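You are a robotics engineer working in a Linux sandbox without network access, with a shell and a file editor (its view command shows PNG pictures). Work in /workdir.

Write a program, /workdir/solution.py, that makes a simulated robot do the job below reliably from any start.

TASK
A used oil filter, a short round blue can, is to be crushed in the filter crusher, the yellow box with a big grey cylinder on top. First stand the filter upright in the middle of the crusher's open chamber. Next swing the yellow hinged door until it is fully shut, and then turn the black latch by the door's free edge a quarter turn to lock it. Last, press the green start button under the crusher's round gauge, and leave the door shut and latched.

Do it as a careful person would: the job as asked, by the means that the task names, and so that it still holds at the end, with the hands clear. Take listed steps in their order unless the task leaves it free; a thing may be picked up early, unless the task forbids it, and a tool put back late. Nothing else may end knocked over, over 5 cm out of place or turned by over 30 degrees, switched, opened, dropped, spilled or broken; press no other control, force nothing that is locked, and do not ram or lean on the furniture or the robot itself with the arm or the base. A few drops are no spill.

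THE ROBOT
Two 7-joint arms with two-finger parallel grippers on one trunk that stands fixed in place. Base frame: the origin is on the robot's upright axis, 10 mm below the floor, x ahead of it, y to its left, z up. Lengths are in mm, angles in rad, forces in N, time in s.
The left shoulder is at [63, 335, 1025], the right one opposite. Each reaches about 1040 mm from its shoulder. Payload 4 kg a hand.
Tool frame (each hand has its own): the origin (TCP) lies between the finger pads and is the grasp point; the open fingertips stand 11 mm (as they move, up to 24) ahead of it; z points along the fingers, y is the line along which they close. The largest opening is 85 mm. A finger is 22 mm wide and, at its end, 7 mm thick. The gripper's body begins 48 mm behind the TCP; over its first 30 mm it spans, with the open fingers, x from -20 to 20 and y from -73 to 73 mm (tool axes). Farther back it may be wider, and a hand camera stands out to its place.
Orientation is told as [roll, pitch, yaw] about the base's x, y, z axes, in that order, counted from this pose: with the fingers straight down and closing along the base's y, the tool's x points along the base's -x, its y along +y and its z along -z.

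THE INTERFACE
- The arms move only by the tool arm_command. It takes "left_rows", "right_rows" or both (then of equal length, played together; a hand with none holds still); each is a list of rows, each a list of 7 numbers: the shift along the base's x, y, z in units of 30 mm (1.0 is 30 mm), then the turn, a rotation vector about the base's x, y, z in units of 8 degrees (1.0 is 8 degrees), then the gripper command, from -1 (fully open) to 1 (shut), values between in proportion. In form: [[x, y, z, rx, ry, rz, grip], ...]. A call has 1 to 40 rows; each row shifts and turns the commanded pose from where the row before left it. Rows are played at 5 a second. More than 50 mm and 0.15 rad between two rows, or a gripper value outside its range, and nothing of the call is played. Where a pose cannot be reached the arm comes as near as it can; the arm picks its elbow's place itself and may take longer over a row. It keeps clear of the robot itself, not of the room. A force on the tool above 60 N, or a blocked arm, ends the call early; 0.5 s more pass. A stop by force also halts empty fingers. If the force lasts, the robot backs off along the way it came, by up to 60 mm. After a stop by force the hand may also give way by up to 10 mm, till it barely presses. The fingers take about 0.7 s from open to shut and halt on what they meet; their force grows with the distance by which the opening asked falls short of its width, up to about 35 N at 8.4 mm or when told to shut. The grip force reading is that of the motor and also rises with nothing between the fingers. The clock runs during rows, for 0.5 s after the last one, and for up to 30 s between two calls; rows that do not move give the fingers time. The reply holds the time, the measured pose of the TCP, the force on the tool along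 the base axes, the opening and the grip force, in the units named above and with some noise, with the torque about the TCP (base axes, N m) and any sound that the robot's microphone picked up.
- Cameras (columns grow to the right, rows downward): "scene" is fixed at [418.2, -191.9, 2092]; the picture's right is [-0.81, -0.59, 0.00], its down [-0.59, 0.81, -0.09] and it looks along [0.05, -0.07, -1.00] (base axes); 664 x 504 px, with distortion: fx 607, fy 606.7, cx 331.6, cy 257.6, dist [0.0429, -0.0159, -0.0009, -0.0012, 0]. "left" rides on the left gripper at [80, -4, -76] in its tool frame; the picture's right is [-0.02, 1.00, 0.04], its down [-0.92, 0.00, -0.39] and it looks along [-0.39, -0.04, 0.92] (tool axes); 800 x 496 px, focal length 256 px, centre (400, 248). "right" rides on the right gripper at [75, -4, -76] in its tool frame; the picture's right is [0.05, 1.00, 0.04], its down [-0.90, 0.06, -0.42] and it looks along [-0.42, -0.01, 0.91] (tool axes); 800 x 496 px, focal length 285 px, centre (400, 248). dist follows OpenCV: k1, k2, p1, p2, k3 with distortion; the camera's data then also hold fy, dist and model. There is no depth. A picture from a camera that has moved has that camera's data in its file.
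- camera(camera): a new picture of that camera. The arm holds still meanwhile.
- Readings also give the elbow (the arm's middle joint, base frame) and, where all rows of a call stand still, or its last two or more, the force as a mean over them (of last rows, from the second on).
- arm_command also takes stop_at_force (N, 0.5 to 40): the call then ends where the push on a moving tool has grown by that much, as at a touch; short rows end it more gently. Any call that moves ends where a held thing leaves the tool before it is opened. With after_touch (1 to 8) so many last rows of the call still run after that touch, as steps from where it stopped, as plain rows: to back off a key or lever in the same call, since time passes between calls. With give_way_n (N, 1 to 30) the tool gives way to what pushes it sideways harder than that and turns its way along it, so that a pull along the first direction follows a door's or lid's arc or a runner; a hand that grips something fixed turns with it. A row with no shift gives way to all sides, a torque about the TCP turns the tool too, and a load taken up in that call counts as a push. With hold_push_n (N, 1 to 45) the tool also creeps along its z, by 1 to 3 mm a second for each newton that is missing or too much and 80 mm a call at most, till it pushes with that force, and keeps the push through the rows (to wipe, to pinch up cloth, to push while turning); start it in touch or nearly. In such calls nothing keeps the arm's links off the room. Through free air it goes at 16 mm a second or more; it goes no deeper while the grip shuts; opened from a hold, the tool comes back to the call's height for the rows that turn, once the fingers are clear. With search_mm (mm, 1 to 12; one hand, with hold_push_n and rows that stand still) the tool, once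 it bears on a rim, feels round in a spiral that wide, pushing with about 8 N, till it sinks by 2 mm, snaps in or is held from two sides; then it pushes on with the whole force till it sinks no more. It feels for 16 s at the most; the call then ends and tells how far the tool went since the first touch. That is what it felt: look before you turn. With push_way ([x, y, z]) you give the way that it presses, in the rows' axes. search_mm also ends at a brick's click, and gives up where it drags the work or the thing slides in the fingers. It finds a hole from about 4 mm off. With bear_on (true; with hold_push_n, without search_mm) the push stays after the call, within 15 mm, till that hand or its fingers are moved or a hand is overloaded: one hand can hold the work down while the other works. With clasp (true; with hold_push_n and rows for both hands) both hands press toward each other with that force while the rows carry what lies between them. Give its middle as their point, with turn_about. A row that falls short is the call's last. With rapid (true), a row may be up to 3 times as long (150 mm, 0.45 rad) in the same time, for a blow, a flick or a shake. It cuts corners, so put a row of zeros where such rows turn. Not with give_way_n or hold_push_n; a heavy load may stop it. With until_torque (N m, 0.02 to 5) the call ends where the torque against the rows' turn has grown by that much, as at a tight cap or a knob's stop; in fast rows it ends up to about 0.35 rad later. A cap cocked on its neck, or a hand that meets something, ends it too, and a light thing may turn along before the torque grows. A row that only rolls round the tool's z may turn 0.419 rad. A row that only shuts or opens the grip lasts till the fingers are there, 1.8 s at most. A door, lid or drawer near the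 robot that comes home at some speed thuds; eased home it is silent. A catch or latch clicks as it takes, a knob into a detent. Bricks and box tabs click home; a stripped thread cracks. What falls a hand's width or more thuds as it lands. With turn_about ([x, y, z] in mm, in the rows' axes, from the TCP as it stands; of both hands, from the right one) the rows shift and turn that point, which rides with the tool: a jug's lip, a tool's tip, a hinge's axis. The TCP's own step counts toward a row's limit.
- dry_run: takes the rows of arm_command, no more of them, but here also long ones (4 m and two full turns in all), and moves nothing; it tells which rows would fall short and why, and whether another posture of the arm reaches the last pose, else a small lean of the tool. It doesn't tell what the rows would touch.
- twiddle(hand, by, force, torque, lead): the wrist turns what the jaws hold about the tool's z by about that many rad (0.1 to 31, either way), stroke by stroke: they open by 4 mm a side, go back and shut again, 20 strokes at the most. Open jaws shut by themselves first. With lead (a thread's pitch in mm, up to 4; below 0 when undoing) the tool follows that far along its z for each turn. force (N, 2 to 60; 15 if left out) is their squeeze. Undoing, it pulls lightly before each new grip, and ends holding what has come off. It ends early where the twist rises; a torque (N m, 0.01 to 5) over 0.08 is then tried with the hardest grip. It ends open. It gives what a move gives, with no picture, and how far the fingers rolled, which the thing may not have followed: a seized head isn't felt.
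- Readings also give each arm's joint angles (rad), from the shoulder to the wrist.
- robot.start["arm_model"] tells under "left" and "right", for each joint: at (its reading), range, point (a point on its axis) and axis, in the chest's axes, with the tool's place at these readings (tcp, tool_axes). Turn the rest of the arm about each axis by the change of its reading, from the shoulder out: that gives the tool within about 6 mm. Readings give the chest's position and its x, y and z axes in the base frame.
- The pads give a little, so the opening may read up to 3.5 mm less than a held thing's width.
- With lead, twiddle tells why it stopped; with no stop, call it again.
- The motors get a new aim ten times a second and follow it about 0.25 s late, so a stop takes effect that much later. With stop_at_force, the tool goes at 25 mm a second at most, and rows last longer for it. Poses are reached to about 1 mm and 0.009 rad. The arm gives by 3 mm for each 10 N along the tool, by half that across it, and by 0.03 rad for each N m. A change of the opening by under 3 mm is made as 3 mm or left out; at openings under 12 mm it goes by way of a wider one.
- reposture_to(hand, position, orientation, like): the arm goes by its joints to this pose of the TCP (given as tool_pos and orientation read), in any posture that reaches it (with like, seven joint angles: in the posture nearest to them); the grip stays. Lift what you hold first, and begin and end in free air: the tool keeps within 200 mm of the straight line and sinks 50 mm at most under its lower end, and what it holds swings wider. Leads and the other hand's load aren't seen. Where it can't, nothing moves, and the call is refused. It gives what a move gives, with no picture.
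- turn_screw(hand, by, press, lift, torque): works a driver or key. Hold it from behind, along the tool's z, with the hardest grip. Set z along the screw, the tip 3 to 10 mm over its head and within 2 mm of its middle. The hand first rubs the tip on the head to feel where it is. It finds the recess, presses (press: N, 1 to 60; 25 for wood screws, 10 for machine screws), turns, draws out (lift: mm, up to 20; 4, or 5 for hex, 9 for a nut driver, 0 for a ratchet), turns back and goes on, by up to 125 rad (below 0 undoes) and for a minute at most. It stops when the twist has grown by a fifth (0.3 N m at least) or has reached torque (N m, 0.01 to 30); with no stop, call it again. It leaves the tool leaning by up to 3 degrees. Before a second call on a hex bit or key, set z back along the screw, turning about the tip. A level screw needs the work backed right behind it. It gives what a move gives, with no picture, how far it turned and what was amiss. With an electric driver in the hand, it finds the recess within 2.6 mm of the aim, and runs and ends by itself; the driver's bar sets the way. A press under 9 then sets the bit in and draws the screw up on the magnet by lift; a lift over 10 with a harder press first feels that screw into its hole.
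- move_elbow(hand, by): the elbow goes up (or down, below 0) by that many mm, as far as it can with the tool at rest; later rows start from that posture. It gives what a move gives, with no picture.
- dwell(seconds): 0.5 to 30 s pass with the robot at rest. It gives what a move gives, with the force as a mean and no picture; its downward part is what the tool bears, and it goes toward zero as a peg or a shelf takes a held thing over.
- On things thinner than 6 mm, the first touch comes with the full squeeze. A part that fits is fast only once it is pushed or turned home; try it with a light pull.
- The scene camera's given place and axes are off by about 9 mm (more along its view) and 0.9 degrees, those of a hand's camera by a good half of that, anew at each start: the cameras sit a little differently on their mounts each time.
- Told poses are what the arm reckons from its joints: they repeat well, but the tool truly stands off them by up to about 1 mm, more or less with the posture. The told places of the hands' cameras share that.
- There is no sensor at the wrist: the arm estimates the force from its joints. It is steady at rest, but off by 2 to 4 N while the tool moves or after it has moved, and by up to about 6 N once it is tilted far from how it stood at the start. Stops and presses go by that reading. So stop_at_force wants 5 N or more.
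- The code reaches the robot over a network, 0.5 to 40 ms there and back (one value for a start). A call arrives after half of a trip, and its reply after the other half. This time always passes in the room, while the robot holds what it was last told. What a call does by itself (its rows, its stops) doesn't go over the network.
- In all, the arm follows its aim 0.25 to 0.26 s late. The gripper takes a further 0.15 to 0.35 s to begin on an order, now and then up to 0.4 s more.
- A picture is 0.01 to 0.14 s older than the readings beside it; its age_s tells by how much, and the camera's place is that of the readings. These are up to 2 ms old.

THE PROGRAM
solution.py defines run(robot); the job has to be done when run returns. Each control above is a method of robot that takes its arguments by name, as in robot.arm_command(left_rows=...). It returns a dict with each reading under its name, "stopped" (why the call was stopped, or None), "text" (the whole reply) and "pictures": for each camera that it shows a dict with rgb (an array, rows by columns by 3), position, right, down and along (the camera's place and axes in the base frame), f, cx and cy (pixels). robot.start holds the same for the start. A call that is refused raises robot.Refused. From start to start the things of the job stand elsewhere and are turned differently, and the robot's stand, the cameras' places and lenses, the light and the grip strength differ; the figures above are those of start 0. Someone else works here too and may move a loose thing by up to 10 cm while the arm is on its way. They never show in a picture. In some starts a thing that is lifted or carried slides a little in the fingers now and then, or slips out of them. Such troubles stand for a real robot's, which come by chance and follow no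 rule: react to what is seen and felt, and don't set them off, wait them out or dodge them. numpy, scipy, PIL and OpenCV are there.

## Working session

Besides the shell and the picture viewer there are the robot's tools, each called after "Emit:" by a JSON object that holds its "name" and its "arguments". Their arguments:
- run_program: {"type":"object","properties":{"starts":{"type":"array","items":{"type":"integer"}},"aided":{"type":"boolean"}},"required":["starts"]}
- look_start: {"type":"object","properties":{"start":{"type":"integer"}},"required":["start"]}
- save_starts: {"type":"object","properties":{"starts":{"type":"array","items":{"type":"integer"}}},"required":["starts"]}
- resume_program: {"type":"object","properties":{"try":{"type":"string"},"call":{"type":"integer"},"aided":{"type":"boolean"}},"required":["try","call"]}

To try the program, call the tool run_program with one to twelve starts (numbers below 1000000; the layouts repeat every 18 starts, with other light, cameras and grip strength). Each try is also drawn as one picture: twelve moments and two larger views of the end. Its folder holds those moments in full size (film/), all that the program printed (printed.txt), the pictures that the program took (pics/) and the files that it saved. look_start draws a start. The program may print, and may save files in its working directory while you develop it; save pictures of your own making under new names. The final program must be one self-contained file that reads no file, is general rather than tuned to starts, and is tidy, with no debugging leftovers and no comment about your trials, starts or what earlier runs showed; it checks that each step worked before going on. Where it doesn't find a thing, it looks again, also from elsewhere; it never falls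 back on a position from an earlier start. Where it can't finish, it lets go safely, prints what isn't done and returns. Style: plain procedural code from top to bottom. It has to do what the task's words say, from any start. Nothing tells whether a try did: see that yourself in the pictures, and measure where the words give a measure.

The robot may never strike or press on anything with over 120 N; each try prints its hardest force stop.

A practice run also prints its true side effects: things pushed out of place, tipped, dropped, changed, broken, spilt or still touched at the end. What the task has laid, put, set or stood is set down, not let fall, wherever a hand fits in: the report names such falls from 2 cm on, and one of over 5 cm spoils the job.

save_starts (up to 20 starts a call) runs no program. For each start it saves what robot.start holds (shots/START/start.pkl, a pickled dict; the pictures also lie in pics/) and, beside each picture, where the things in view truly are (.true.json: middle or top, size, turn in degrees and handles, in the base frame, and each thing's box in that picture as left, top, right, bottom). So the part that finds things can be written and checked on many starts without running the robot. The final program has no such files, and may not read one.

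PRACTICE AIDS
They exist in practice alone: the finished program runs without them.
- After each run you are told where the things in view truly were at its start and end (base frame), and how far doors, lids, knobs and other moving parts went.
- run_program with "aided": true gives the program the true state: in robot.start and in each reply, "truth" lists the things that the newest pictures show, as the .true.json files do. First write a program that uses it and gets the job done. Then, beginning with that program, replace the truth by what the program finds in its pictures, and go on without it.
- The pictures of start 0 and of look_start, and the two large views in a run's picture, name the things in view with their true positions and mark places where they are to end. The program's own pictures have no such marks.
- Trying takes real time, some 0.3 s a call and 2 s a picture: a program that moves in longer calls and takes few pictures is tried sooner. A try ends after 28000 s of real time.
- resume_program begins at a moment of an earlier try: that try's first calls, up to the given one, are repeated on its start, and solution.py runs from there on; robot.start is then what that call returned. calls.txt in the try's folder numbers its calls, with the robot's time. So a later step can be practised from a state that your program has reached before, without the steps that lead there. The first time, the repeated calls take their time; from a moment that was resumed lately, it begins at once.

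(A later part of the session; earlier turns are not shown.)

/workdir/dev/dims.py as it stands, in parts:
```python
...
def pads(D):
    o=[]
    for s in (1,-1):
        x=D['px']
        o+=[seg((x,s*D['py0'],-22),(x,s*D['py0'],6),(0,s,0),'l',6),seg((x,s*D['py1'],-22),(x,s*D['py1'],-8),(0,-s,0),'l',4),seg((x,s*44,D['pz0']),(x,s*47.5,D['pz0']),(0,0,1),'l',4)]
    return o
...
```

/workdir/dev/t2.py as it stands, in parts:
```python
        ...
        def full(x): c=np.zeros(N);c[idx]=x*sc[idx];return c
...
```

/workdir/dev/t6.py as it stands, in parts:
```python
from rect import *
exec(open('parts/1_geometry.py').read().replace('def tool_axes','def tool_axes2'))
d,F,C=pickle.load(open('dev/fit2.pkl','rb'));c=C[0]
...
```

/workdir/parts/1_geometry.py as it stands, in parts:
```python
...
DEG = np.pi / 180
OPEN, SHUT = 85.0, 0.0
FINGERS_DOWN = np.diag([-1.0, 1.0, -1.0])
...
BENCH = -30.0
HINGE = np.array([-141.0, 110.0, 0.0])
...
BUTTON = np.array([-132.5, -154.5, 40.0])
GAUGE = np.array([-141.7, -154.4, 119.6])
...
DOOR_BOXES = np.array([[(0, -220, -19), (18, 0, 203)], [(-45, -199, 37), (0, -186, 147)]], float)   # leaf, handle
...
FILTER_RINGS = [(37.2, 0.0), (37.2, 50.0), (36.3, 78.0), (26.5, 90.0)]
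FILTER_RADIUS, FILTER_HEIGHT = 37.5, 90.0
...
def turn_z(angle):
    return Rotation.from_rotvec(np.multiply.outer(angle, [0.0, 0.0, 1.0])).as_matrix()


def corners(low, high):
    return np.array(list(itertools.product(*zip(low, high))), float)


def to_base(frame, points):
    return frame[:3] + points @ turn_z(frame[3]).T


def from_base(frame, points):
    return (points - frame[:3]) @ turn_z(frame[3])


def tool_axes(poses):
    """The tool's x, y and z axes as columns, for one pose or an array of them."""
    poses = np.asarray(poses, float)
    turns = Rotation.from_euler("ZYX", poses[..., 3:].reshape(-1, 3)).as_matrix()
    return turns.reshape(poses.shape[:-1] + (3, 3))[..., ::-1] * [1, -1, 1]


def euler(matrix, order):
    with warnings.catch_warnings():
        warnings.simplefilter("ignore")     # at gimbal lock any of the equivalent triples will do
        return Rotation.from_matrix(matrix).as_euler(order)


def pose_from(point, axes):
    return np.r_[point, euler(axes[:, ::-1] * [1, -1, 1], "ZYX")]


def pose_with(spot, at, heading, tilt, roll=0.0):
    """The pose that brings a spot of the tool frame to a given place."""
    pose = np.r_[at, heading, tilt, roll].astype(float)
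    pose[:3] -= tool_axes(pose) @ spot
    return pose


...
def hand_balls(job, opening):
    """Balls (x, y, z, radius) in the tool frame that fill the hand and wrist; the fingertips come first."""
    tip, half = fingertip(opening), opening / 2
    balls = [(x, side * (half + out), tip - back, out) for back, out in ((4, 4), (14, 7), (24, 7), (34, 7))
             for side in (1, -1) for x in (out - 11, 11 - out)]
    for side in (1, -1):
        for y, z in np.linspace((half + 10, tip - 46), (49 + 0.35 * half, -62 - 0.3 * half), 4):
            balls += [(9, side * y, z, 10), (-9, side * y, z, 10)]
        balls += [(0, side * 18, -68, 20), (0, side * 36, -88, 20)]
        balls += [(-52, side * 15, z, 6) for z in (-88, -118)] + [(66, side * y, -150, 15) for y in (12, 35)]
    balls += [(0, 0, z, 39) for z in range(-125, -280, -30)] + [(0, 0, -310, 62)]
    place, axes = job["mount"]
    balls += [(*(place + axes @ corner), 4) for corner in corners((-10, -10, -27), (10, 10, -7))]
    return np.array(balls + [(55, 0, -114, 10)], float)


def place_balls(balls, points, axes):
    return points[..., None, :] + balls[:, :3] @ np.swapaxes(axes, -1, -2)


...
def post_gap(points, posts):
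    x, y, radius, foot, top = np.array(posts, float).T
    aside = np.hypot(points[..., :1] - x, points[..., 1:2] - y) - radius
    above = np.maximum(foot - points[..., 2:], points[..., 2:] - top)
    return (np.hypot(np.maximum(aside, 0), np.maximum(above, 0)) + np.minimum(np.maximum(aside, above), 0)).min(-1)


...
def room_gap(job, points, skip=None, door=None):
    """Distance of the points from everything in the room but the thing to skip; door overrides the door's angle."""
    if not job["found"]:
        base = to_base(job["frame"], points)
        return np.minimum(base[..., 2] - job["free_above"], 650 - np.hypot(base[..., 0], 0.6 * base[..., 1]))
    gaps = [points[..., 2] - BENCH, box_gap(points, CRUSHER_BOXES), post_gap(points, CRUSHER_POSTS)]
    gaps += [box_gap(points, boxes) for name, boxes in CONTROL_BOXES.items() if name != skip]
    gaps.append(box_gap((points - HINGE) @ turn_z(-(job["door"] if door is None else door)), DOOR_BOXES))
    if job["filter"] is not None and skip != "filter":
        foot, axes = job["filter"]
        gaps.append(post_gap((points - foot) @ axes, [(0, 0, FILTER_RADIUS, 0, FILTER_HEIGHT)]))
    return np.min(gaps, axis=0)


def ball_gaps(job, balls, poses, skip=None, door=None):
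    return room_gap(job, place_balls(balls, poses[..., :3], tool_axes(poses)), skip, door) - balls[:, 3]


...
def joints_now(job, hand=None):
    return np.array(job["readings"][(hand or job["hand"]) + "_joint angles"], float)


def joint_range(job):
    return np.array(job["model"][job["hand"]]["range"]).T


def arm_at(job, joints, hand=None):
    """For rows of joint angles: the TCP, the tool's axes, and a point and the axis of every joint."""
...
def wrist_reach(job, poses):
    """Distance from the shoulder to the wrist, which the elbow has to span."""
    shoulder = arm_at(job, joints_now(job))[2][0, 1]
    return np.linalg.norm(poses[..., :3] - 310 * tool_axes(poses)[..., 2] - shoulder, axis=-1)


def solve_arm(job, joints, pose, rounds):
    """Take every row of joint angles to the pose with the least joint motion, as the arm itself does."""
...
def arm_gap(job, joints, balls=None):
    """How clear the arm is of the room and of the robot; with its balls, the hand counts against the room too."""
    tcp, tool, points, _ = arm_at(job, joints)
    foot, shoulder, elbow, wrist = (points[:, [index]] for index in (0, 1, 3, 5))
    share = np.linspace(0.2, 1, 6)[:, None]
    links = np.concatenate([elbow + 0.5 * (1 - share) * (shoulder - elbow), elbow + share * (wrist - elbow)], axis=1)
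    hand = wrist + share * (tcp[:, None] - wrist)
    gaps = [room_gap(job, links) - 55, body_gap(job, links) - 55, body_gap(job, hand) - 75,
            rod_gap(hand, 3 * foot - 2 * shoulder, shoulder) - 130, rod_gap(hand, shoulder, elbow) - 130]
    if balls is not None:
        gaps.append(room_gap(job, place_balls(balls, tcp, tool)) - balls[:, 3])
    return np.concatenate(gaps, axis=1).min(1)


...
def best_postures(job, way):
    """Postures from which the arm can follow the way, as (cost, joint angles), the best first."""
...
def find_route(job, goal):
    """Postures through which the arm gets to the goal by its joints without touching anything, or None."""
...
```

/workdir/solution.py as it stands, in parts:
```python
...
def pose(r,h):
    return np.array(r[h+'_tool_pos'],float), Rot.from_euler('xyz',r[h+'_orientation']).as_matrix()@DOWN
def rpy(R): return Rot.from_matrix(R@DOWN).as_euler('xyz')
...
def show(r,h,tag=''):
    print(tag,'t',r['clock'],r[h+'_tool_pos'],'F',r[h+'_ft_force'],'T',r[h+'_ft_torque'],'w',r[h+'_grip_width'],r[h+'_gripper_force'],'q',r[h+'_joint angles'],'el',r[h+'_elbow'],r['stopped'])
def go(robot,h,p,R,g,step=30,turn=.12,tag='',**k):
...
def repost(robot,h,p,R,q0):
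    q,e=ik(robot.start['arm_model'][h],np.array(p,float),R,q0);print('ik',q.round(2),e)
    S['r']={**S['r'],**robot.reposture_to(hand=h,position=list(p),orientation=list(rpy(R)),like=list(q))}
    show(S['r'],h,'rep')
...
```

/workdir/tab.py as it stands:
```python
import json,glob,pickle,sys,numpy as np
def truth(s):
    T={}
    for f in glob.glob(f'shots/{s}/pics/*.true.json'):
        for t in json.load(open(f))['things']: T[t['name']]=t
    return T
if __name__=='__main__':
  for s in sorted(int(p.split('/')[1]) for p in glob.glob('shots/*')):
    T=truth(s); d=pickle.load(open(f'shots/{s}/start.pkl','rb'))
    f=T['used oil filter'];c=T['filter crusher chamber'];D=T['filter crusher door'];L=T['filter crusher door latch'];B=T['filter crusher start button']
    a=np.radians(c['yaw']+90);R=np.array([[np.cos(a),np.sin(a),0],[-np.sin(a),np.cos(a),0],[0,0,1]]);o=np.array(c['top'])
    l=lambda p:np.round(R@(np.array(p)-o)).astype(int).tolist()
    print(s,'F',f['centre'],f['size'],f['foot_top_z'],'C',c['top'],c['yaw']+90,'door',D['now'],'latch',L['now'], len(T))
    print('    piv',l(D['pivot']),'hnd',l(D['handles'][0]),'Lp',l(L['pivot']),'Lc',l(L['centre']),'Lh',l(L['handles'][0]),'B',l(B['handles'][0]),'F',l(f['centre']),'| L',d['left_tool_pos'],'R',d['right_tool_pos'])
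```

View /workdir/pics/m1.png

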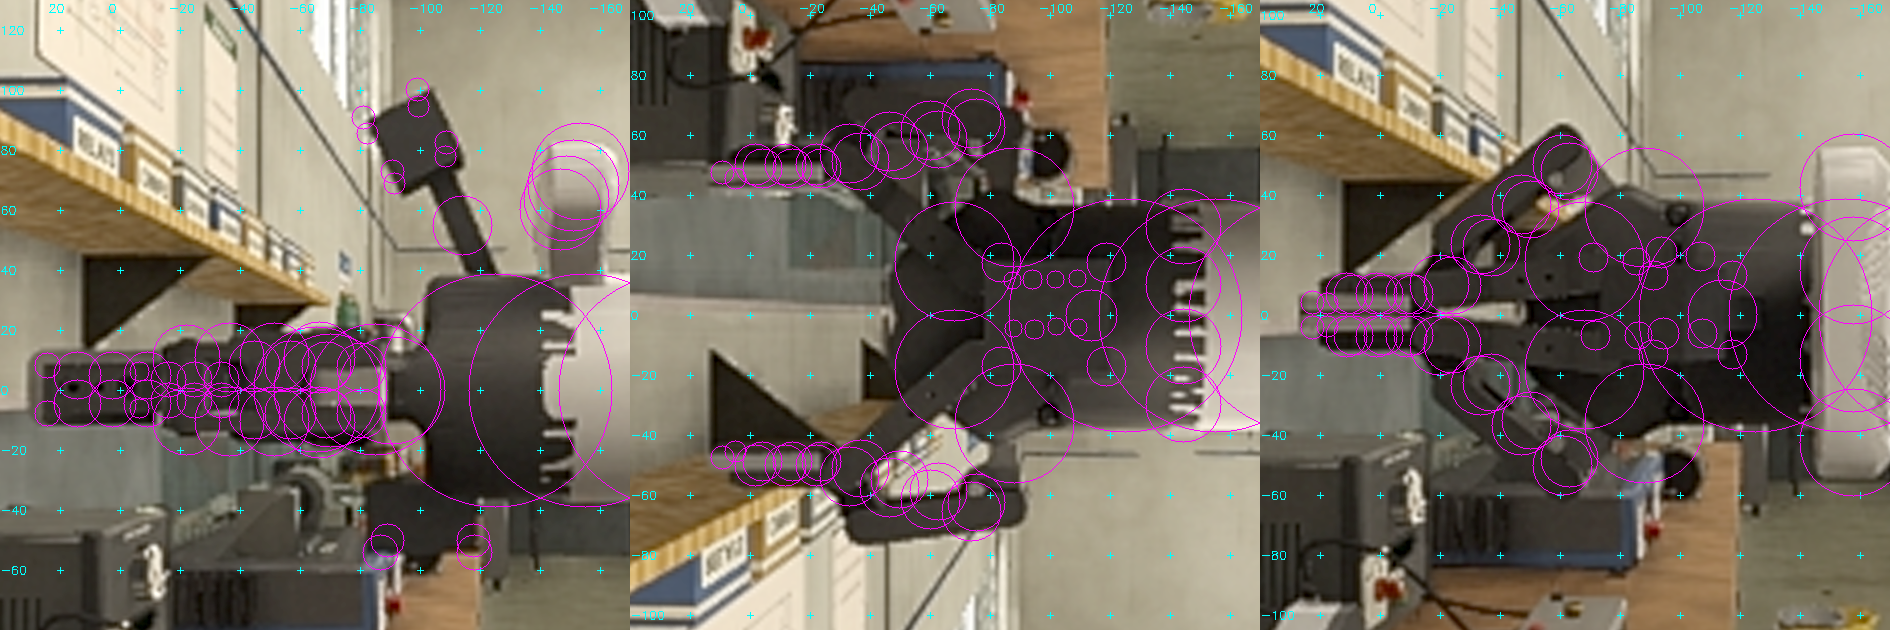

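```bash
cd /workdir; python3 - <<'E'
s=open('parts/1_geometry.py').read()
s=s.replace("np.linspace((half + 10, tip - 46), (49 + 0.35 * half, -62 - 0.3 * half), 4)","np.linspace((20 + 1.08 * half, tip - 50), (52 + 0.32 * half, -60 - 0.5 * half), 4)")
s=s.replace("corners((-10, -10, -27), (10, 10, -7))","corners((-10, -10, -27), (10, 10, -8))")
s=s.replace('''    if job["filter"] is not None and skip != "filter":
        foot, axes = job["filter"]
        gaps.append(post_gap((points - foot) @ axes, [(0, 0, FILTER_RADIUS, 0, FILTER_HEIGHT)]))
''','')
s=s.replace('''from everything in the room but the thing to skip; door overrides the door's angle.''','''from the bench and the crusher, less a control to skip; door overrides its angle.''')
s=s.replace('''        gaps.append(room_gap(job, place_balls(balls, tcp, tool)) - balls[:, 3])
''','''        centres = place_balls(balls, tcp, tool)
        gaps.append(np.minimum(room_gap(job, centres), centres[..., 2] - BENCH - FILTER_HEIGHT) - balls[:, 3])
''')
s=s.replace("with its balls, the hand counts against the room too.","with its balls, the hand too, kept above the filter.")
open('parts/1_geometry.py','w').write(s)
E
cat > parts/2_motion.py <<'E'


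# ---------------------------------------------------------------- moving

def keep(job, reply):
    job["readings"].update(reply)
    return reply


def tool_in_base(job):
    readings, hand = job["readings"], job["hand"]
    axes = Rotation.from_euler("xyz", readings[hand + "_orientation"]).as_matrix() @ FINGERS_DOWN
    return np.array(readings[hand + "_tool_pos"], float), axes


def pose_now(job):
    point, axes = tool_in_base(job)
    return pose_from(from_base(job["frame"], point), turn_z(-job["frame"][3]) @ axes)


def width_now(job):
    return job["readings"][job["hand"] + "_grip_width"]


def use_hand(job, hand):
    """Make this the working hand, and note how its camera is told to sit on it."""
    start = job["robot"].start
    picture = start["pictures"][hand]
    point, axes = tool_in_base({"readings": start, "hand": hand})
    job["mount"] = (picture["position"] - point) @ axes, axes.T @ camera_axes(picture)
    job["hand"], job["opening"], job["camera_fix"] = hand, OPEN, np.zeros(6)
    job["aim"] = tool_in_base(job)


def play(job, rows, **options):
    """Play rows of six numbers with the present grip; False if the arm stopped or fell short."""
    grip = 1 - 2 * job["opening"] / OPEN
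    for first in range(0, len(rows), 40):
        options[job["hand"] + "_rows"] = [[*map(float, row), grip] for row in rows[first:first + 40]]
        reply = keep(job, job["robot"].arm_command(**options))
        if reply["stopped"] or "out of reach" in reply["text"]:
            job["aim"] = tool_in_base(job)
            return False
    return True


def follow(job, way, **options):
    """Take the tool through the poses, one to a row; False if it didn't get to the last."""
    rows = []
    for point, axes in zip(to_base(job["frame"], way[:, :3]), turn_z(job["frame"][3]) @ tool_axes(way)):
        turn = Rotation.from_matrix(axes @ job["aim"][1].T).as_rotvec()
        rows.append(np.r_[(point - job["aim"][0]) / 30, turn / (8 * DEG)])
        job["aim"] = point, axes
    return play(job, rows, **options)


def set_opening(job, opening):
    """Move the fingers and return the width at which they halt."""
    if opening != job["opening"]:
        job["opening"] = opening
        play(job, np.zeros((3, 6)))
    return width_now(job)


def travel(job, goal):
    """Take the arm to a posture, in hops short enough that it keeps to the checked route."""
    route = find_route(job, goal)
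    if route is None:
        return False
    for start, end in zip(route, route[1:]):
        for joints in np.linspace(start, end, int(np.abs(end - start).max() / 0.6) + 2)[1:]:
            tcp, tool, _, _ = arm_at(job, joints)
            point, axes = to_base(job["frame"], tcp[0]), turn_z(job["frame"][3]) @ tool[0]
            try:
                reply = keep(job, job["robot"].reposture_to(
                    hand=job["hand"], position=point.tolist(),
                    orientation=euler(axes @ FINGERS_DOWN, "xyz").tolist(), like=joints.tolist()))
            except job["robot"].Refused:
                return False
            job["aim"] = tool_in_base(job) if reply["stopped"] else (point, axes)
            if reply["stopped"]:
                return False
    return True


def go_to_best(job, options, compare=3):
    """Of options (dislike, way, tag), liked ones first, go to the start of one the arm can follow and return its tag."""
    ranked = []
    for dislike, way, tag in itertools.islice(options, 25):
        postures = best_postures(job, way)
        ranked += [(dislike + cost, joints, tag) for cost, joints in postures]
        compare -= bool(postures)
        if compare == 0 or (postures and postures[0][0] < 0.5):
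            break
    for _, joints, tag in sorted(ranked, key=lambda entry: entry[0]):
        if travel(job, joints):
            return tag
    return None


def awkwardness(job, way, gaps, least):
    """How much a way cramps or stretches the arm and grazes things; infinite if it can't be taken."""
    reach, gap = wrist_reach(job, way), gaps.min()
    if reach.min() < 243 or reach.max() > 715 or gap < least:
        return np.inf
    return max(300 - reach.min(), reach.max() - 660, 0) / 50 + max(3 * least - gap, 0) / (2 * least)


def liked_first(options):
    return sorted((option for option in options if np.isfinite(option[0])), key=lambda option: option[0])


def park(job):
    """Put the working hand out to its own side, fingers down, well above the bench."""
    side = 1 if job["hand"] == "left" else -1
    point = from_base(job["frame"], np.array([200, side * 680, job["free_above"] + 90]))
    headings = np.array([180 + side * 110, 180 + side * 50, 180]) * DEG - job["frame"][3]
    return go_to_best(job, [(0, np.array([[*point, heading, 90 * DEG, 0]]), True) for heading in headings])


def face(job, target, heading, tilt, distance, above_axis=50.0):
    """Point the open hand at a target, as nearly from the given side and distance as the arm and the room allow."""
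    balls = hand_balls(job, OPEN)
    options = []
    for aside, steeper, farther in itertools.product(range(-45, 46, 15), range(-10, 41, 10), (-50, 0, 60, 130)):
        way = pose_with((above_axis, 0, distance + farther), target, heading + aside * DEG, tilt + steeper * DEG)[None]
        dislike = abs(aside) / 40 + abs(steeper) / 25 + abs(farther) / 120
        options.append((dislike + awkwardness(job, way, ball_gaps(job, balls, way) - 20, 10), way, True))
    if not go_to_best(job, liked_first(options)):
        return False
    set_opening(job, OPEN)
    return True
E
cat > parts/3_vision.py <<'E'


# ---------------------------------------------------------------- seeing

YELLOW, LIGHT, GREEN = (1.0, 0.0, -1.0), (0.33, 0.34, 0.33), (-1.0, 1.0, 0.0)


def straight_edge(start, end, inward, colour, count):
    """Marks on an edge: for each its place, a step along the edge, a step to the coloured side, and that colour."""
    points = np.linspace(start, end, count)
    along = (points[-1] - points[0]) / np.linalg.norm(points[-1] - points[0])
    return np.array([points, points + along, points + inward, np.tile(colour, (count, 1))])


def round_edge(centre, radius, degrees, colour):
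    outward = np.c_[0 * degrees, np.cos(degrees * DEG), np.sin(degrees * DEG)]
    points = centre + radius * outward
    return np.array([points, points + np.cross([1, 0, 0], outward), points - outward, np.tile(colour, (len(points), 1))])


CRUSHER_MARKS = np.concatenate([
    straight_edge((-120, -100, -30), (-120, 80, -30), (0, 0, 1), YELLOW, 12),           # foot of the front
    straight_edge((-120, -109.1, -20), (-120, -109.1, 140), (0, 1, 0), YELLOW, 12),     # beside the control box
    straight_edge((-115, 109.1, 208.9), (-70, 109.1, 208.9), (0, -1, -1), YELLOW, 6),   # side of the roof
    straight_edge((-120, -85, 196), (-120, 85, 196), (0, 0, 1), LIGHT, 12),             # top of the opening
    straight_edge((-120, -94.5, 60), (-120, -94.5, 185), (0, -1, 0), LIGHT, 8),         # its sides
    straight_edge((-120, 94.5, 60), (-120, 94.5, 185), (0, 1, 0), LIGHT, 8),
    straight_edge((-120.6, -134, 57.9), (-120.6, -175, 57.9), (0, 0, 1), LIGHT, 6),     # label under the gauge
    round_edge(GAUGE, 27.4, np.arange(0, 360, 20), LIGHT),
    round_edge(BUTTON, 11.3, np.arange(180, 361, 20), GREEN),
], axis=1)

# The light grey flanks of the open finger pads, in the tool frame.
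PAD_MARKS = np.concatenate([edge for side in (1, -1) for edge in (
    straight_edge((11, side * 44.2, -22), (11, side * 44.2, 6), (0, side, 0), LIGHT, 6),
    straight_edge((11, side * 49.4, -22), (11, side * 49.4, -8), (0, -side, 0), LIGHT, 4),
    straight_edge((11, side * 45.3, -25.7), (11, side * 48.3, -25.7), (0, 0, 1), LIGHT, 4))], axis=1)


def camera_axes(picture):
    return np.column_stack([picture["right"], picture["down"], picture["along"]])


def view_of(picture, tool=None):
    return {"image": cv2.GaussianBlur(np.asarray(picture["rgb"], np.float32), (0, 0), 0.7), "tool": tool,
            "place": np.array(picture["position"], float), "axes": camera_axes(picture),
            "focal": picture["f"], "centre": np.array([picture["cx"], picture["cy"]])}


def look(job):
    """Let the arm settle and take a picture with the working hand."""
    keep(job, job["robot"].dwell(seconds=0.6))
    return view_of(job["robot"].camera(camera=job["hand"])["pictures"][job["hand"]], tool_in_base(job))


def true_camera(view, fix):
    """The camera's place and axes, corrected by a shift and a turn in its own axes."""
    return view["place"] + view["axes"] @ fix[:3], view["axes"] @ Rotation.from_rotvec(fix[3:]).as_matrix()


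def project(view, fix, base_points):
    place, axes = true_camera(view, fix)
    seen = (base_points - place) @ axes
    return view["centre"] + view["focal"] * seen[..., :2] / np.maximum(seen[..., 2:], 5)


def pixels_of(job, view, points):
    return project(view, job["camera_fix"], to_base(job["frame"], points))


def sight_line(view, fix, pixel):
    place, axes = true_camera(view, fix)
    way = axes @ np.r_[(pixel - view["centre"]) / view["focal"], 1]
    return place, way / np.linalg.norm(way)


def sample(image, pixels):
    """The image's values at an array of pixel places; zero outside of it."""
    flat = np.clip(pixels, -99, 9999).reshape(-1, pixels.shape[-2], 2).astype(np.float32)
    return cv2.remap(image, flat, None, cv2.INTER_LINEAR).reshape(pixels.shape[:-1] + image.shape[2:])


def unhidden(view, fix):
    """A mask that is 1 where neither the open fingers nor the picture's rim are in the way."""
    mask = np.zeros(view["image"].shape[:2], np.float32)
    mask[3:-3, 3:-3] = 1
    point, axes = view["tool"]
    link = np.vstack([corners((-20, 33, -24), (20, 62, -24)), corners((-20, 15, -72), (20, 82, -72))])
    for part in (corners((-13, 33, -34), (13, 58, 17)), link, corners((-20, 0, -70), (20, 40, -50))):
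        for side in (1, -1):
            outline = project(view, fix, point + (part * [1, side, 1]) @ axes.T)
            cv2.fillConvexPoly(mask, cv2.convexHull(outline.astype(np.int32)), 0)
    return mask


def blobs(mask, smallest):
    """The mask's patches as (centre, mask of the patch), the largest first."""
    _, labels, stats, centres = cv2.connectedComponentsWithStats(mask.astype(np.uint8))
    areas = stats[:, cv2.CC_STAT_AREA]
    return [(centres[index], labels == index) for index in np.argsort(-areas) if index and areas[index] >= smallest]


def mark_pixels(view, fix, base_marks):
    """Where marks fall in the picture, and their unit normals toward the coloured side."""
    pixels, ahead, inside = np.moveaxis(project(view, fix, base_marks), -3, 0)
    normals = (ahead - pixels)[..., ::-1] * [1, -1]
    normals *= np.sign(((inside - pixels) * normals).sum(-1, keepdims=True))
    return pixels, normals / (np.linalg.norm(normals, axis=-1, keepdims=True) + 1e-9)


def contrast(view, pixels, normals, colours, reach):
    """How plainly, up to 1, the picture shows each expected edge within a few pixels."""
    inside, outside = sample(view["image"], pixels + reach * normals), sample(view["image"], pixels - reach * normals)
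    return np.tanh(3 * ((inside - outside) * colours).sum(-1) / ((inside + outside).mean(-1) + 20))


def trace_edges(view, pixels, normals, colours, reach):
    """The steepest step in colour along each normal, and whether it is a clear one."""
    offsets = np.arange(-reach - 1, reach + 1.01, 0.125)
    values = (sample(view["image"], pixels[:, None] + offsets[:, None] * normals[:, None]) * colours[:, None]).sum(-1)
    steps = values[:, 12:] - values[:, :-12]
    best = steps.argmax(1)
    clear = (steps.max(1) > 4) & (best > 0) & (best < steps.shape[1] - 1)
    return pixels + offsets[best + 6, None] * normals, clear


def pad_marks(view):
    point, axes = view["tool"]
    return point + PAD_MARKS[:3] @ axes.T


def fix_from_pads(view):
    """Roughly how far the camera truly sits from its told place, judged by where it sees the finger pads."""
    shifts = np.array(list(itertools.product(np.arange(-12, 12.1), np.arange(-12, 12.1), np.arange(-21, 21.1, 1.5))))
    pixels, normals = mark_pixels(view, np.zeros(6), pad_marks(view) - (shifts @ view["axes"].T)[:, None, None])
    return np.r_[shifts[contrast(view, pixels, normals, PAD_MARKS[3], 3).mean(1).argmax()], 0, 0, 0]


def fit_crusher(views, frame, fix, reaches):
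    """Refine the crusher's frame and the camera's correction together; also gives the share of marks that fit."""
    def misses(values, traces):
        marks = to_base(values[:4], CRUSHER_MARKS[0])
        return np.concatenate([
            ((project(view, values[4:], np.vstack([marks, pad_marks(view)[0]])) - seen) * normals).sum(1)[clear]
            for view, (seen, normals, clear) in zip(views, traces)])

    values = np.r_[frame, fix]
    units = np.array([1, 1, 1, 0.003, 1, 1, 1, 0.002, 0.002, 0.002])
    colours = np.vstack([CRUSHER_MARKS[3], PAD_MARKS[3]])
    on_crusher = np.arange(len(colours)) < CRUSHER_MARKS.shape[1]
    for reach in reaches:
        traces = []
        for view in views:
            marks = np.concatenate([to_base(values[:4], CRUSHER_MARKS[:3]), pad_marks(view)], axis=1)
            pixels, normals = mark_pixels(view, values[4:], marks)
            seen, clear = trace_edges(view, pixels, normals, colours, reach)
            traces.append((seen, normals, clear & ((sample(unhidden(view, values[4:]), pixels) == 1) | ~on_crusher)))
        values = least_squares(lambda trial: np.r_[misses(trial, traces), np.tile(0.05 * (trial / units)[4:], 25)],
                               values, x_scale=units, loss="cauchy", f_scale=max(0.4, reach / 6), max_nfev=15).x
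    counted = np.concatenate([on_crusher[clear] for _, _, clear in traces])
    fitting = (np.abs(misses(values, traces))[counted] < 1).sum()
    return values[:4], values[4:], fitting / (len(views) * on_crusher.sum())


def spot_crusher(view):
    """Try each green spot as the start button; the crusher's frame and the camera's correction, or None."""
    red, green, blue = np.moveaxis(view["image"], -1, 0)
    fix = fix_from_pads(view)
    found = []
    for centre, _ in blobs((green > 1.35 * red + 6) & (green > 1.12 * blue + 3), 12)[:8]:
        place, way = sight_line(view, fix, centre)
        distances, sides = (grid.ravel() for grid in np.meshgrid(np.geomspace(250, 1000, 110), np.arange(-60, 61, 3)))
        yaws = np.arctan2(way[1], way[0]) + sides * DEG
        turns = turn_z(yaws)
        origins = place + distances[:, None] * way - turns @ (BUTTON + [3, 0, 0])
        marks = origins[:, None, None] + CRUSHER_MARKS[:3] @ turns.transpose(0, 2, 1)[:, None]
        scores = contrast(view, *mark_pixels(view, fix, marks), CRUSHER_MARKS[3], 2.5).mean(1)
        best = scores.argmax()
        if scores[best] > 0.25:
            found.append(fit_crusher([view], np.r_[origins[best], yaws[best]], fix, (4, 3, 2)) + (scores[best],))
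    found = [entry for entry in found if entry[2] > 0.5]
    return max(found, key=lambda entry: entry[2] + entry[3])[:2] if found else None


def crusher_bearings(job):
    """Directions from the robot in which to look: yellow things in the scene picture first, then a sweep."""
    view = view_of(job["robot"].start["pictures"]["scene"])
    red, green, blue = np.moveaxis(view["image"], -1, 0)
    yellow = (red > 50) & (blue < 0.38 * red) & (green > 0.48 * red) & (green < 1.05 * red)
    guesses = []
    for centre, _ in blobs(cv2.dilate(yellow.astype(np.uint8), np.ones((13, 13), np.uint8)), 3000):
        place, way = sight_line(view, np.zeros(6), centre)
        point = place + way * (job["free_above"] - 120 - place[2]) / min(way[2], -0.1)
        off_centre = np.linalg.norm(np.cross(point - place, view["axes"][:, 2]))
        guesses.append((np.hypot(*point[:2]) + off_centre, np.arctan2(point[1], point[0])))
    return [bearing for _, bearing in sorted(guesses)[:2]] + [degrees * DEG for degrees in (-10, -45, -75, 25, 65)]


def outline_score(job, view, free, solid, colour):
    """How plainly the picture shows the outline of a convex solid that is given by its corners."""
    hull = cv2.convexHull(pixels_of(job, view, solid).astype(np.float32))[:, 0]
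    sides = np.roll(hull, -1, axis=0) - hull
    lengths = np.linalg.norm(sides, axis=1)
    pixels = hull[:, None] + np.linspace(0.05, 0.95, 16)[:, None] * sides[:, None]
    normals = (sides[:, ::-1] * [-1, 1] / lengths[:, None])[:, None]
    shown = sum(contrast(view, pixels, normals, colour, reach) for reach in (0.8, 2.5)) / 2 * sample(free, pixels)
    return shown.mean(1) @ lengths / lengths.sum()


def door_angle(job, views):
    """How far the door stands open, and how plainly its outline shows there."""
    angles = np.arange(-2, 116, 0.25) * DEG
    leaves = HINGE + corners(*DOOR_BOXES[0]) @ turn_z(angles)
    scores = np.zeros(len(angles))
    for view in views:
        free = unhidden(view, job["camera_fix"])
        scores += [outline_score(job, view, free, leaf, YELLOW) / len(views) for leaf in leaves]
    return angles[scores.argmax()], scores.max()


def filter_points(state, rings=FILTER_RINGS, count=32):
    """Points round a filter whose state is [x, y, z of its middle, heading, lean toward the heading]."""
    around = np.linspace(0, 2 * np.pi, count, endpoint=False)
    points = np.vstack([np.c_[radius * np.cos(around), radius * np.sin(around), np.full(count, height - FILTER_HEIGHT / 2)]
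                        for radius, height in rings])
    return state[:3] + Rotation.from_euler("ZY", state[3:]).apply(points)


def blue_patches(job, view):
    """Blue patches as (centre, mask, those points of the outline that the hand doesn't cut)."""
    red, green, blue = np.moveaxis(view["image"], -1, 0)
    blueness = (blue - (red + green) / 2) / (red + green + blue + 20)
    free = unhidden(view, job["camera_fix"])
    patches = []
    for centre, core in blobs((blueness > 0.09) & (blue > 1.35 * red) & (free > 0), 150)[:6]:
        near = cv2.dilate(core.astype(np.uint8), np.ones((7, 7), np.uint8)) > 0
        level = np.where(near, blueness - 0.5 * np.percentile(blueness[core], 60), -0.1).astype(np.float32)
        fine = cv2.resize(level, None, fx=3, fy=3) > 0
        outlines, _ = cv2.findContours(fine.astype(np.uint8), cv2.RETR_EXTERNAL, cv2.CHAIN_APPROX_NONE)
        outline = (max(outlines, key=cv2.contourArea)[::3, 0] - 1) / 3
        outline = outline[sample(free, outline) == 1]
        if len(outline) > 25:
            patches.append((centre, (level > 0) & (free > 0), outline))
    return patches


def fit_filter(job, view, patch, state, free_values):
    """Fit the filter's outline to a patch by the listed values of its state; gives (match up to 1, state)."""
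    _, mask, outline = patch
    around = np.linspace(0, 2 * np.pi, 120, endpoint=False)
    ways = np.array([np.cos(around), np.sin(around)])
    state = np.array(state, float)
    slack = 1 + np.sqrt(mask.sum()) / 80

    def misses(values):
        state[free_values] = values
        return (outline @ ways - (pixels_of(job, view, filter_points(state)) @ ways).max(0)).max(1)

    units = np.array([1, 1, 1, 0.03, 0.03])[free_values]
    for width in (5 * slack, 0.6 * slack):
        miss = misses(least_squares(misses, state[free_values], x_scale=units, loss="cauchy", f_scale=width, max_nfev=25).x)
    drawn = np.zeros(mask.shape, np.uint8)
    cv2.fillConvexPoly(drawn, cv2.convexHull(np.round(pixels_of(job, view, filter_points(state))).astype(np.int32)), 1)
    drawn = drawn * unhidden(view, job["camera_fix"]) > 0
    return (np.abs(miss) < slack).mean() * (drawn & mask).sum() / (drawn | mask).sum(), state


def see_filter(job, view):
    """The state of the filter where it stands or lies on the bench or in the chamber, or None."""
    fits = []
    for patch, level in itertools.product(blue_patches(job, view), (BENCH, 0.0)):
        place, way = sight_line(view, job["camera_fix"], patch[0])
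        rise = job["frame"][2] + level + FILTER_HEIGHT / 2 - place[2]
        x, y, z = from_base(job["frame"], place + way * rise / min(way[2], -0.05))
        tried = [fit_filter(job, view, patch, (x, y, z, 0, 0), [0, 1])]
        if 0.03 < tried[0][0] < 0.75:
            for heading in np.arange(0, 360, 60) * DEG:
                match, state = fit_filter(job, view, patch, (x, y, level + FILTER_RADIUS, heading, 90 * DEG), [0, 1, 3])
                tried.append((match - 0.15, state))
        fits += [(match, state) for match, state in tried if in_chamber(state) == (level == 0)]
    match, state = max(fits, key=lambda fit: fit[0], default=(0, None))
    return state if match > 0.5 else None


def in_chamber(state):
    return -120 < state[0] < 120 and abs(state[1]) < 110
E
cat > parts/4_steps.py <<'E'


# ---------------------------------------------------------------- finding the crusher

FRONT = np.array([-130.0, -50.0, 90.0])


def find_crusher(job):
    """Find the crusher, then measure it, its door and the camera's mount from several sides."""
    for bearing in crusher_bearings(job):
        job["frame"] = np.array([870 * np.cos(bearing), 870 * np.sin(bearing), job["free_above"] - 240, bearing])
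        hand, other = ("left", "right") if bearing > 20 * DEG else ("right", "left")
        if hand != job["hand"]:
            use_hand(job, other)
            park(job)
            use_hand(job, hand)
        if not face(job, FRONT, 0, 35 * DEG, 380, above_axis=-30):
            continue
        views = [look(job)]
        spotted = spot_crusher(views[0])
        if spotted:
            break
    else:
        raise RuntimeError("the crusher is nowhere to be seen")
    job["frame"], job["camera_fix"] = spotted
    job["found"] = True
    for heading, tilt, distance in ((15, 35, 260), (-10, 15, 170), (30, 10, 150)):
        job["door"], _ = door_angle(job, views)
        if face(job, FRONT, heading * DEG, tilt * DEG, distance, above_axis=0):
            views.append(look(job))
        job["frame"], job["camera_fix"], fitting = fit_crusher(views, job["frame"], job["camera_fix"], (6, 3, 2))
    job["door"], plainness = door_angle(job, views)
    if len(views) < 2 or fitting < 0.45 or plainness < 0.15:
        raise RuntimeError("the crusher and its door could not be measured")
    return views
E
cat > build.sh <<'E'
#!/bin/sh
# build.sh [tail]  -> solution.py
cat parts/[0-9]_*.py > solution.py
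[ -n "$1" ] && cat dev/log.py "$@" >> solution.py
python3 -m py_compile solution.py
E
chmod +x build.sh
cat > dev/log.py <<'E'


import pickle as _pk, time as _tm
np.set_printoptions(precision=1, suppress=True, linewidth=200)
_V = []
_J = {}
def _wrap(name, after):
    f = globals()[name]
    def g(*a, **k):
        r = f(*a, **k)
        after(r, *a, **k)
        return r
    globals()[name] = g
def _truth(job):
    T = _J.setdefault('T', {})
    for t in job['readings'].get('truth') or []: T[t['name']] = t
    return T
def _look(job):
    _J['job'] = job
    keep(job, job["robot"].dwell(seconds=0.6))
    r = job["robot"].camera(camera=job["hand"]); pic = r["pictures"][job["hand"]]
    if 'truth' in r: job['readings']['truth'] = r['truth']
    _V.append(dict(pic=pic, tool=tool_in_base(job), frame=job['frame'].copy(), fix=job['camera_fix'].copy(), door=job['door'], truth=dict(_truth(job)), clock=job['readings']['clock']))
    print('  look', len(_V) - 1, 't', job['readings']['clock'], pose_now(job) / [1, 1, 1, DEG, DEG, DEG], 'q', joints_now(job))
    return view_of(pic, tool_in_base(job))
look = _look
def _keep(r, job, reply):
    _truth(job)
    ex = [l for l in reply['text'].split('\n') if not l.startswith(('left_', 'right_', 'chest', 'clock')) and 'joints allow' not in l]
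    if ex: print('  !!', reply.get('clock'), [e[:160] for e in ex])
_wrap('keep', _keep)
_wrap('travel', lambda r, job, goal: (None if r and np.abs(joints_now(job) - goal).max() < .1 else print('  travel', r, joints_now(job) - goal)))
def _save():
    _pk.dump(_V, open('views.pkl', 'wb'))
E
cat > dev/tail_survey.py <<'E'
def run(robot):
    start = robot.start
    job = {"robot": robot, "model": start["arm_model"], "readings": dict(start), "dice": np.random.default_rng(0),
           "hand": None, "found": False, "door": 100 * DEG,
           "free_above": min(start["left_tool_pos"][2], start["right_tool_pos"][2]) - 55}
    try:
        views = find_crusher(job)
        T = _truth(job)
        print('RES frame err', job['frame'][:3] - T['filter crusher chamber']['top'], 'latch', from_base(job['frame'], np.array(T['filter crusher door latch']['handles'][0])), 'door', round(job['door'] / DEG - T['filter crusher door']['now'], 1), 'fix', job['camera_fix'] / [1, 1, 1, DEG, DEG, DEG])
        F = from_base(job['frame'], np.array(T['used oil filter']['centre']))
        print('RES filter', [None if s is None else np.r_[s[:3] - F, s[4]] for s in (see_filter(job, v) for v in views)])
    finally:
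        _save()
E
./build.sh dev/tail_survey.py
cat > dev/fake.py <<'E'
# kinematic stand-in for the robot, for testing the planners offline
import sys,pickle,numpy as np,time
sys.path.insert(0,'/workdir')
from tab import truth
import glob,types
def load():
    m=types.ModuleType('sol');exec(compile(''.join(open(f).read() for f in sorted(glob.glob('/workdir/parts/[0-9]_*.py'))),'/workdir/solution.py','exec'),m.__dict__);return m
np.set_printoptions(precision=1,suppress=True,linewidth=200)
class Fake:
    class Refused(Exception):pass
    def __init__(s,m,n):
        s.m=m;s.start=pickle.load(open(f'/workdir/shots/{n}/start.pkl','rb'));s.r=dict(s.start);s.calls=0;s.moved=0;s.held=0
        s.j=dict(model=s.start['arm_model'],readings=s.r,frame=np.zeros(4),hand=None);s.aim={}
    def set(s,h,q):
        m=s.m;s.j['hand']=h;s.moved+=abs(q-s.r[h+'_joint angles']).max();t,R,_,_=m.arm_at(s.j,q);s.r[h+'_joint angles']=q;s.r[h+'_tool_pos']=t[0];s.r[h+'_orientation']=m.euler(R[0]@m.FINGERS_DOWN,'xyz');s.r['text']='';return dict(s.r)
    def reposture_to(s,hand,position,orientation,like):
        s.calls+=1;r=s.set(hand,np.array(like));s.aim[hand]=s.m.tool_in_base(s.j);return r
    def dwell(s,seconds):return dict(s.r)
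    def arm_command(s,**k):
        m=s.m;s.calls+=1;h='left' if 'left_rows' in k else 'right';s.j['hand']=h;p,R=s.aim.get(h) or m.tool_in_base(s.j)
        for row in np.array(k[h+'_rows']):
            assert np.linalg.norm(row[:3])*30<=50 and np.linalg.norm(row[3:6])*8*m.DEG<=.15,row
            p=p+row[:3]*30;R=m.Rotation.from_rotvec(row[3:6]*8*m.DEG).as_matrix()@R
            q,_=m.solve_arm(s.j,np.array([s.r[h+'_joint angles']]),m.pose_from(p,R),4);lo,hi=m.joint_range(s.j)
            assert (q>lo).all() and (q<hi).all(),q
            s.set(h,q[0]);s.r[h+'_grip_width']=max((1-row[6])*42.5,s.held)
        s.aim[h]=p,R
        return dict(s.r)
def newjob(m,rb):
    st=rb.start
    return {"robot": rb, "model": st["arm_model"], "readings": dict(st), "dice": np.random.default_rng(0),"hand": None, "found": False, "door": 100*m.DEG,"free_above": min(st["left_tool_pos"][2], st["right_tool_pos"][2]) - 55}
def stub(m,n):
    T=truth(n);fr=np.r_[T['filter crusher chamber']['top'],np.radians(T['filter crusher chamber']['yaw']+90)];log=[]
    m.look=lambda job:log.append(m.pose_now({**job,'frame':fr})/[1,1,1,m.DEG,m.DEG,m.DEG])
    m.spot_crusher=lambda v:(fr,np.zeros(6));m.fit_crusher=lambda *a:(fr,np.zeros(6),1);m.door_angle=lambda j,v:(T['filter crusher door']['now']*m.DEG,1)
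    return T,fr,log
if __name__=='__main__':
  for n in map(int,sys.argv[1:]):
    m=load();rb=Fake(m,n);job=newjob(m,rb);T,fr,log=stub(m,n);t=time.time()
    b=np.degrees(m.crusher_bearings(job)[:2])
    m.find_crusher(job)
    print(n,b,round(np.degrees(np.arctan2(fr[1],fr[0]))),'t %.1f'%(time.time()-t),rb.calls,round(rb.moved,1),*[l[:5].round().astype(int) for l in log])
E
export OMP_NUM_THREADS=1; python3 dev/fake.py $(seq 0 17) 25 43
```

```text
0 [  1.2 -42.8] -1 t 1.0 9 4.4 [-439  -76  334   12   35] [-336 -105  239   15   35] [-294  -64  134    5   15] [-258 -124  116   30   10]
1 [-21.3   2.9] -7 t 0.9 19 10.1 [-491 -102  333  -20   35] [-336 -105  239   15   35] [-292  -21  134  -10   15] [-258 -124  116   30   10]
2 [ -0.8 -36.2] -3 t 0.9 9 4.8 [-407 -128  333   25   35] [-336 -105  239   15   35] [-294  -64  134    5   15] [-258 -124  116   30   10]
3 [ -4.5 -53.5] -9 t 0.9 20 9.7 [-401   29  333   -2   35] [-336 -105  239   15   35] [-292  -21  134  -10   15] [-252 -120  141   30   20]
4 [ -2.8 -46.2] -5 t 1.0 15 7.5 [-418  -59  354   11   35] [-336 -105  239   15   35] [-297  -21  105  -10    5] [-258 -124  116   30   10]
5 [  0.9 -10. ] -2 t 0.8 21 10.8 [-428    7  333   -1   35] [-336 -105  239   15   35] [-292  -21  134  -10   15] [-258 -124  116   30   10]
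6 [-11.6 -10. ] -12 t 1.3 16 8.0 [-394  -83  333    9   35] [-336 -105  239   15   35] [-248  -29  100  -10    5] [-234 -154  116   45   10]
7 [-58.5 -10. ] -57 t 0.9 17 8.0 [-457   76  335  -23   35] [-336 -105  239   15   35] [-248  -29  210  -10   45] [-234 -154  116   45   10]
8 [ -0.8 -10. ] -2 t 0.8 18 9.3 [-437   -8  333   -4   35] [-336 -105  239   15   35] [-292  -21  134  -10   15] [-258 -124  116   30   10]
9 [ -9. -10.] -8 t 1.0 17 8.1 [-438  -77  334    7   35] [-336 -105  239   15   35] [-297  -21  105  -10    5] [-258 -124  116   30   10]
10 [ 7.5 -1.5] -2 t 0.8 15 7.2 [-470   83  333    3   35] [-336 -105  239   15   35] [-294  -64  134    5   15] [-258 -124  116   30   10]
11 [ -5.9 -47. ] -8 t 0.8 18 8.9 [-417    6  334   -4   35] [-336 -105  239   15   35] [-292  -21  134  -10   15] [-252 -120  141   30   20]
12 [ -4.7 -48.4] -4 t 0.9 11 5.1 [-412  -81  410    8   45] [-336 -105  239   15   35] [-294  -64  134    5   15] [-258 -124  116   30   10]
13 [-13.5 -53.6] -14 t 1.1 19 8.9 [-403   16  333   -8   35] [-336 -105  239   15   35] [-292  -21  134  -10   15] [-234 -154  116   45   10]
14 [ -1.3 -39. ] -4 t 0.9 13 6.6 [-437  -42  333    9   35] [-336 -105  239   15   35] [-292  -21  134  -10   15] [-258 -124  116   30   10]
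15 [-10.9 -10. ] -11 t 0.8 15 7.3 [-419    3  333   -7   35] [-336 -105  239   15   35] [-283  -63  162    5   25] [-252 -120  141   30   20]
16 [-0.1 65.3] -2 t 0.9 14 6.4 [-430  -60  334   10   35] [-336 -105  239   15   35] [-292  -21  134  -10   15] [-258 -124  116   30   10]
17 [ -7.4 -43.6] -11 t 1.1 13 7.0 [-433  -66  334   15   35] [-336 -105  239   15   35] [-297  -21  105  -10    5] [-252 -120  141   30   20]
25 [-31.3 -83.2] -57 t 1.0 22 11.0 [-473  214  334   19   35] [-336 -105  239   15   35] [-248  -29  210  -10   45] [-234 -154  116   45   10]
43 [-54.7 -90.7] -57 t 1.0 16 8.0 [-455  107  334  -20   35] [-336 -105  239   15   35] [-248  -29  210  -10   45] [-234 -154  116   45   10]
```

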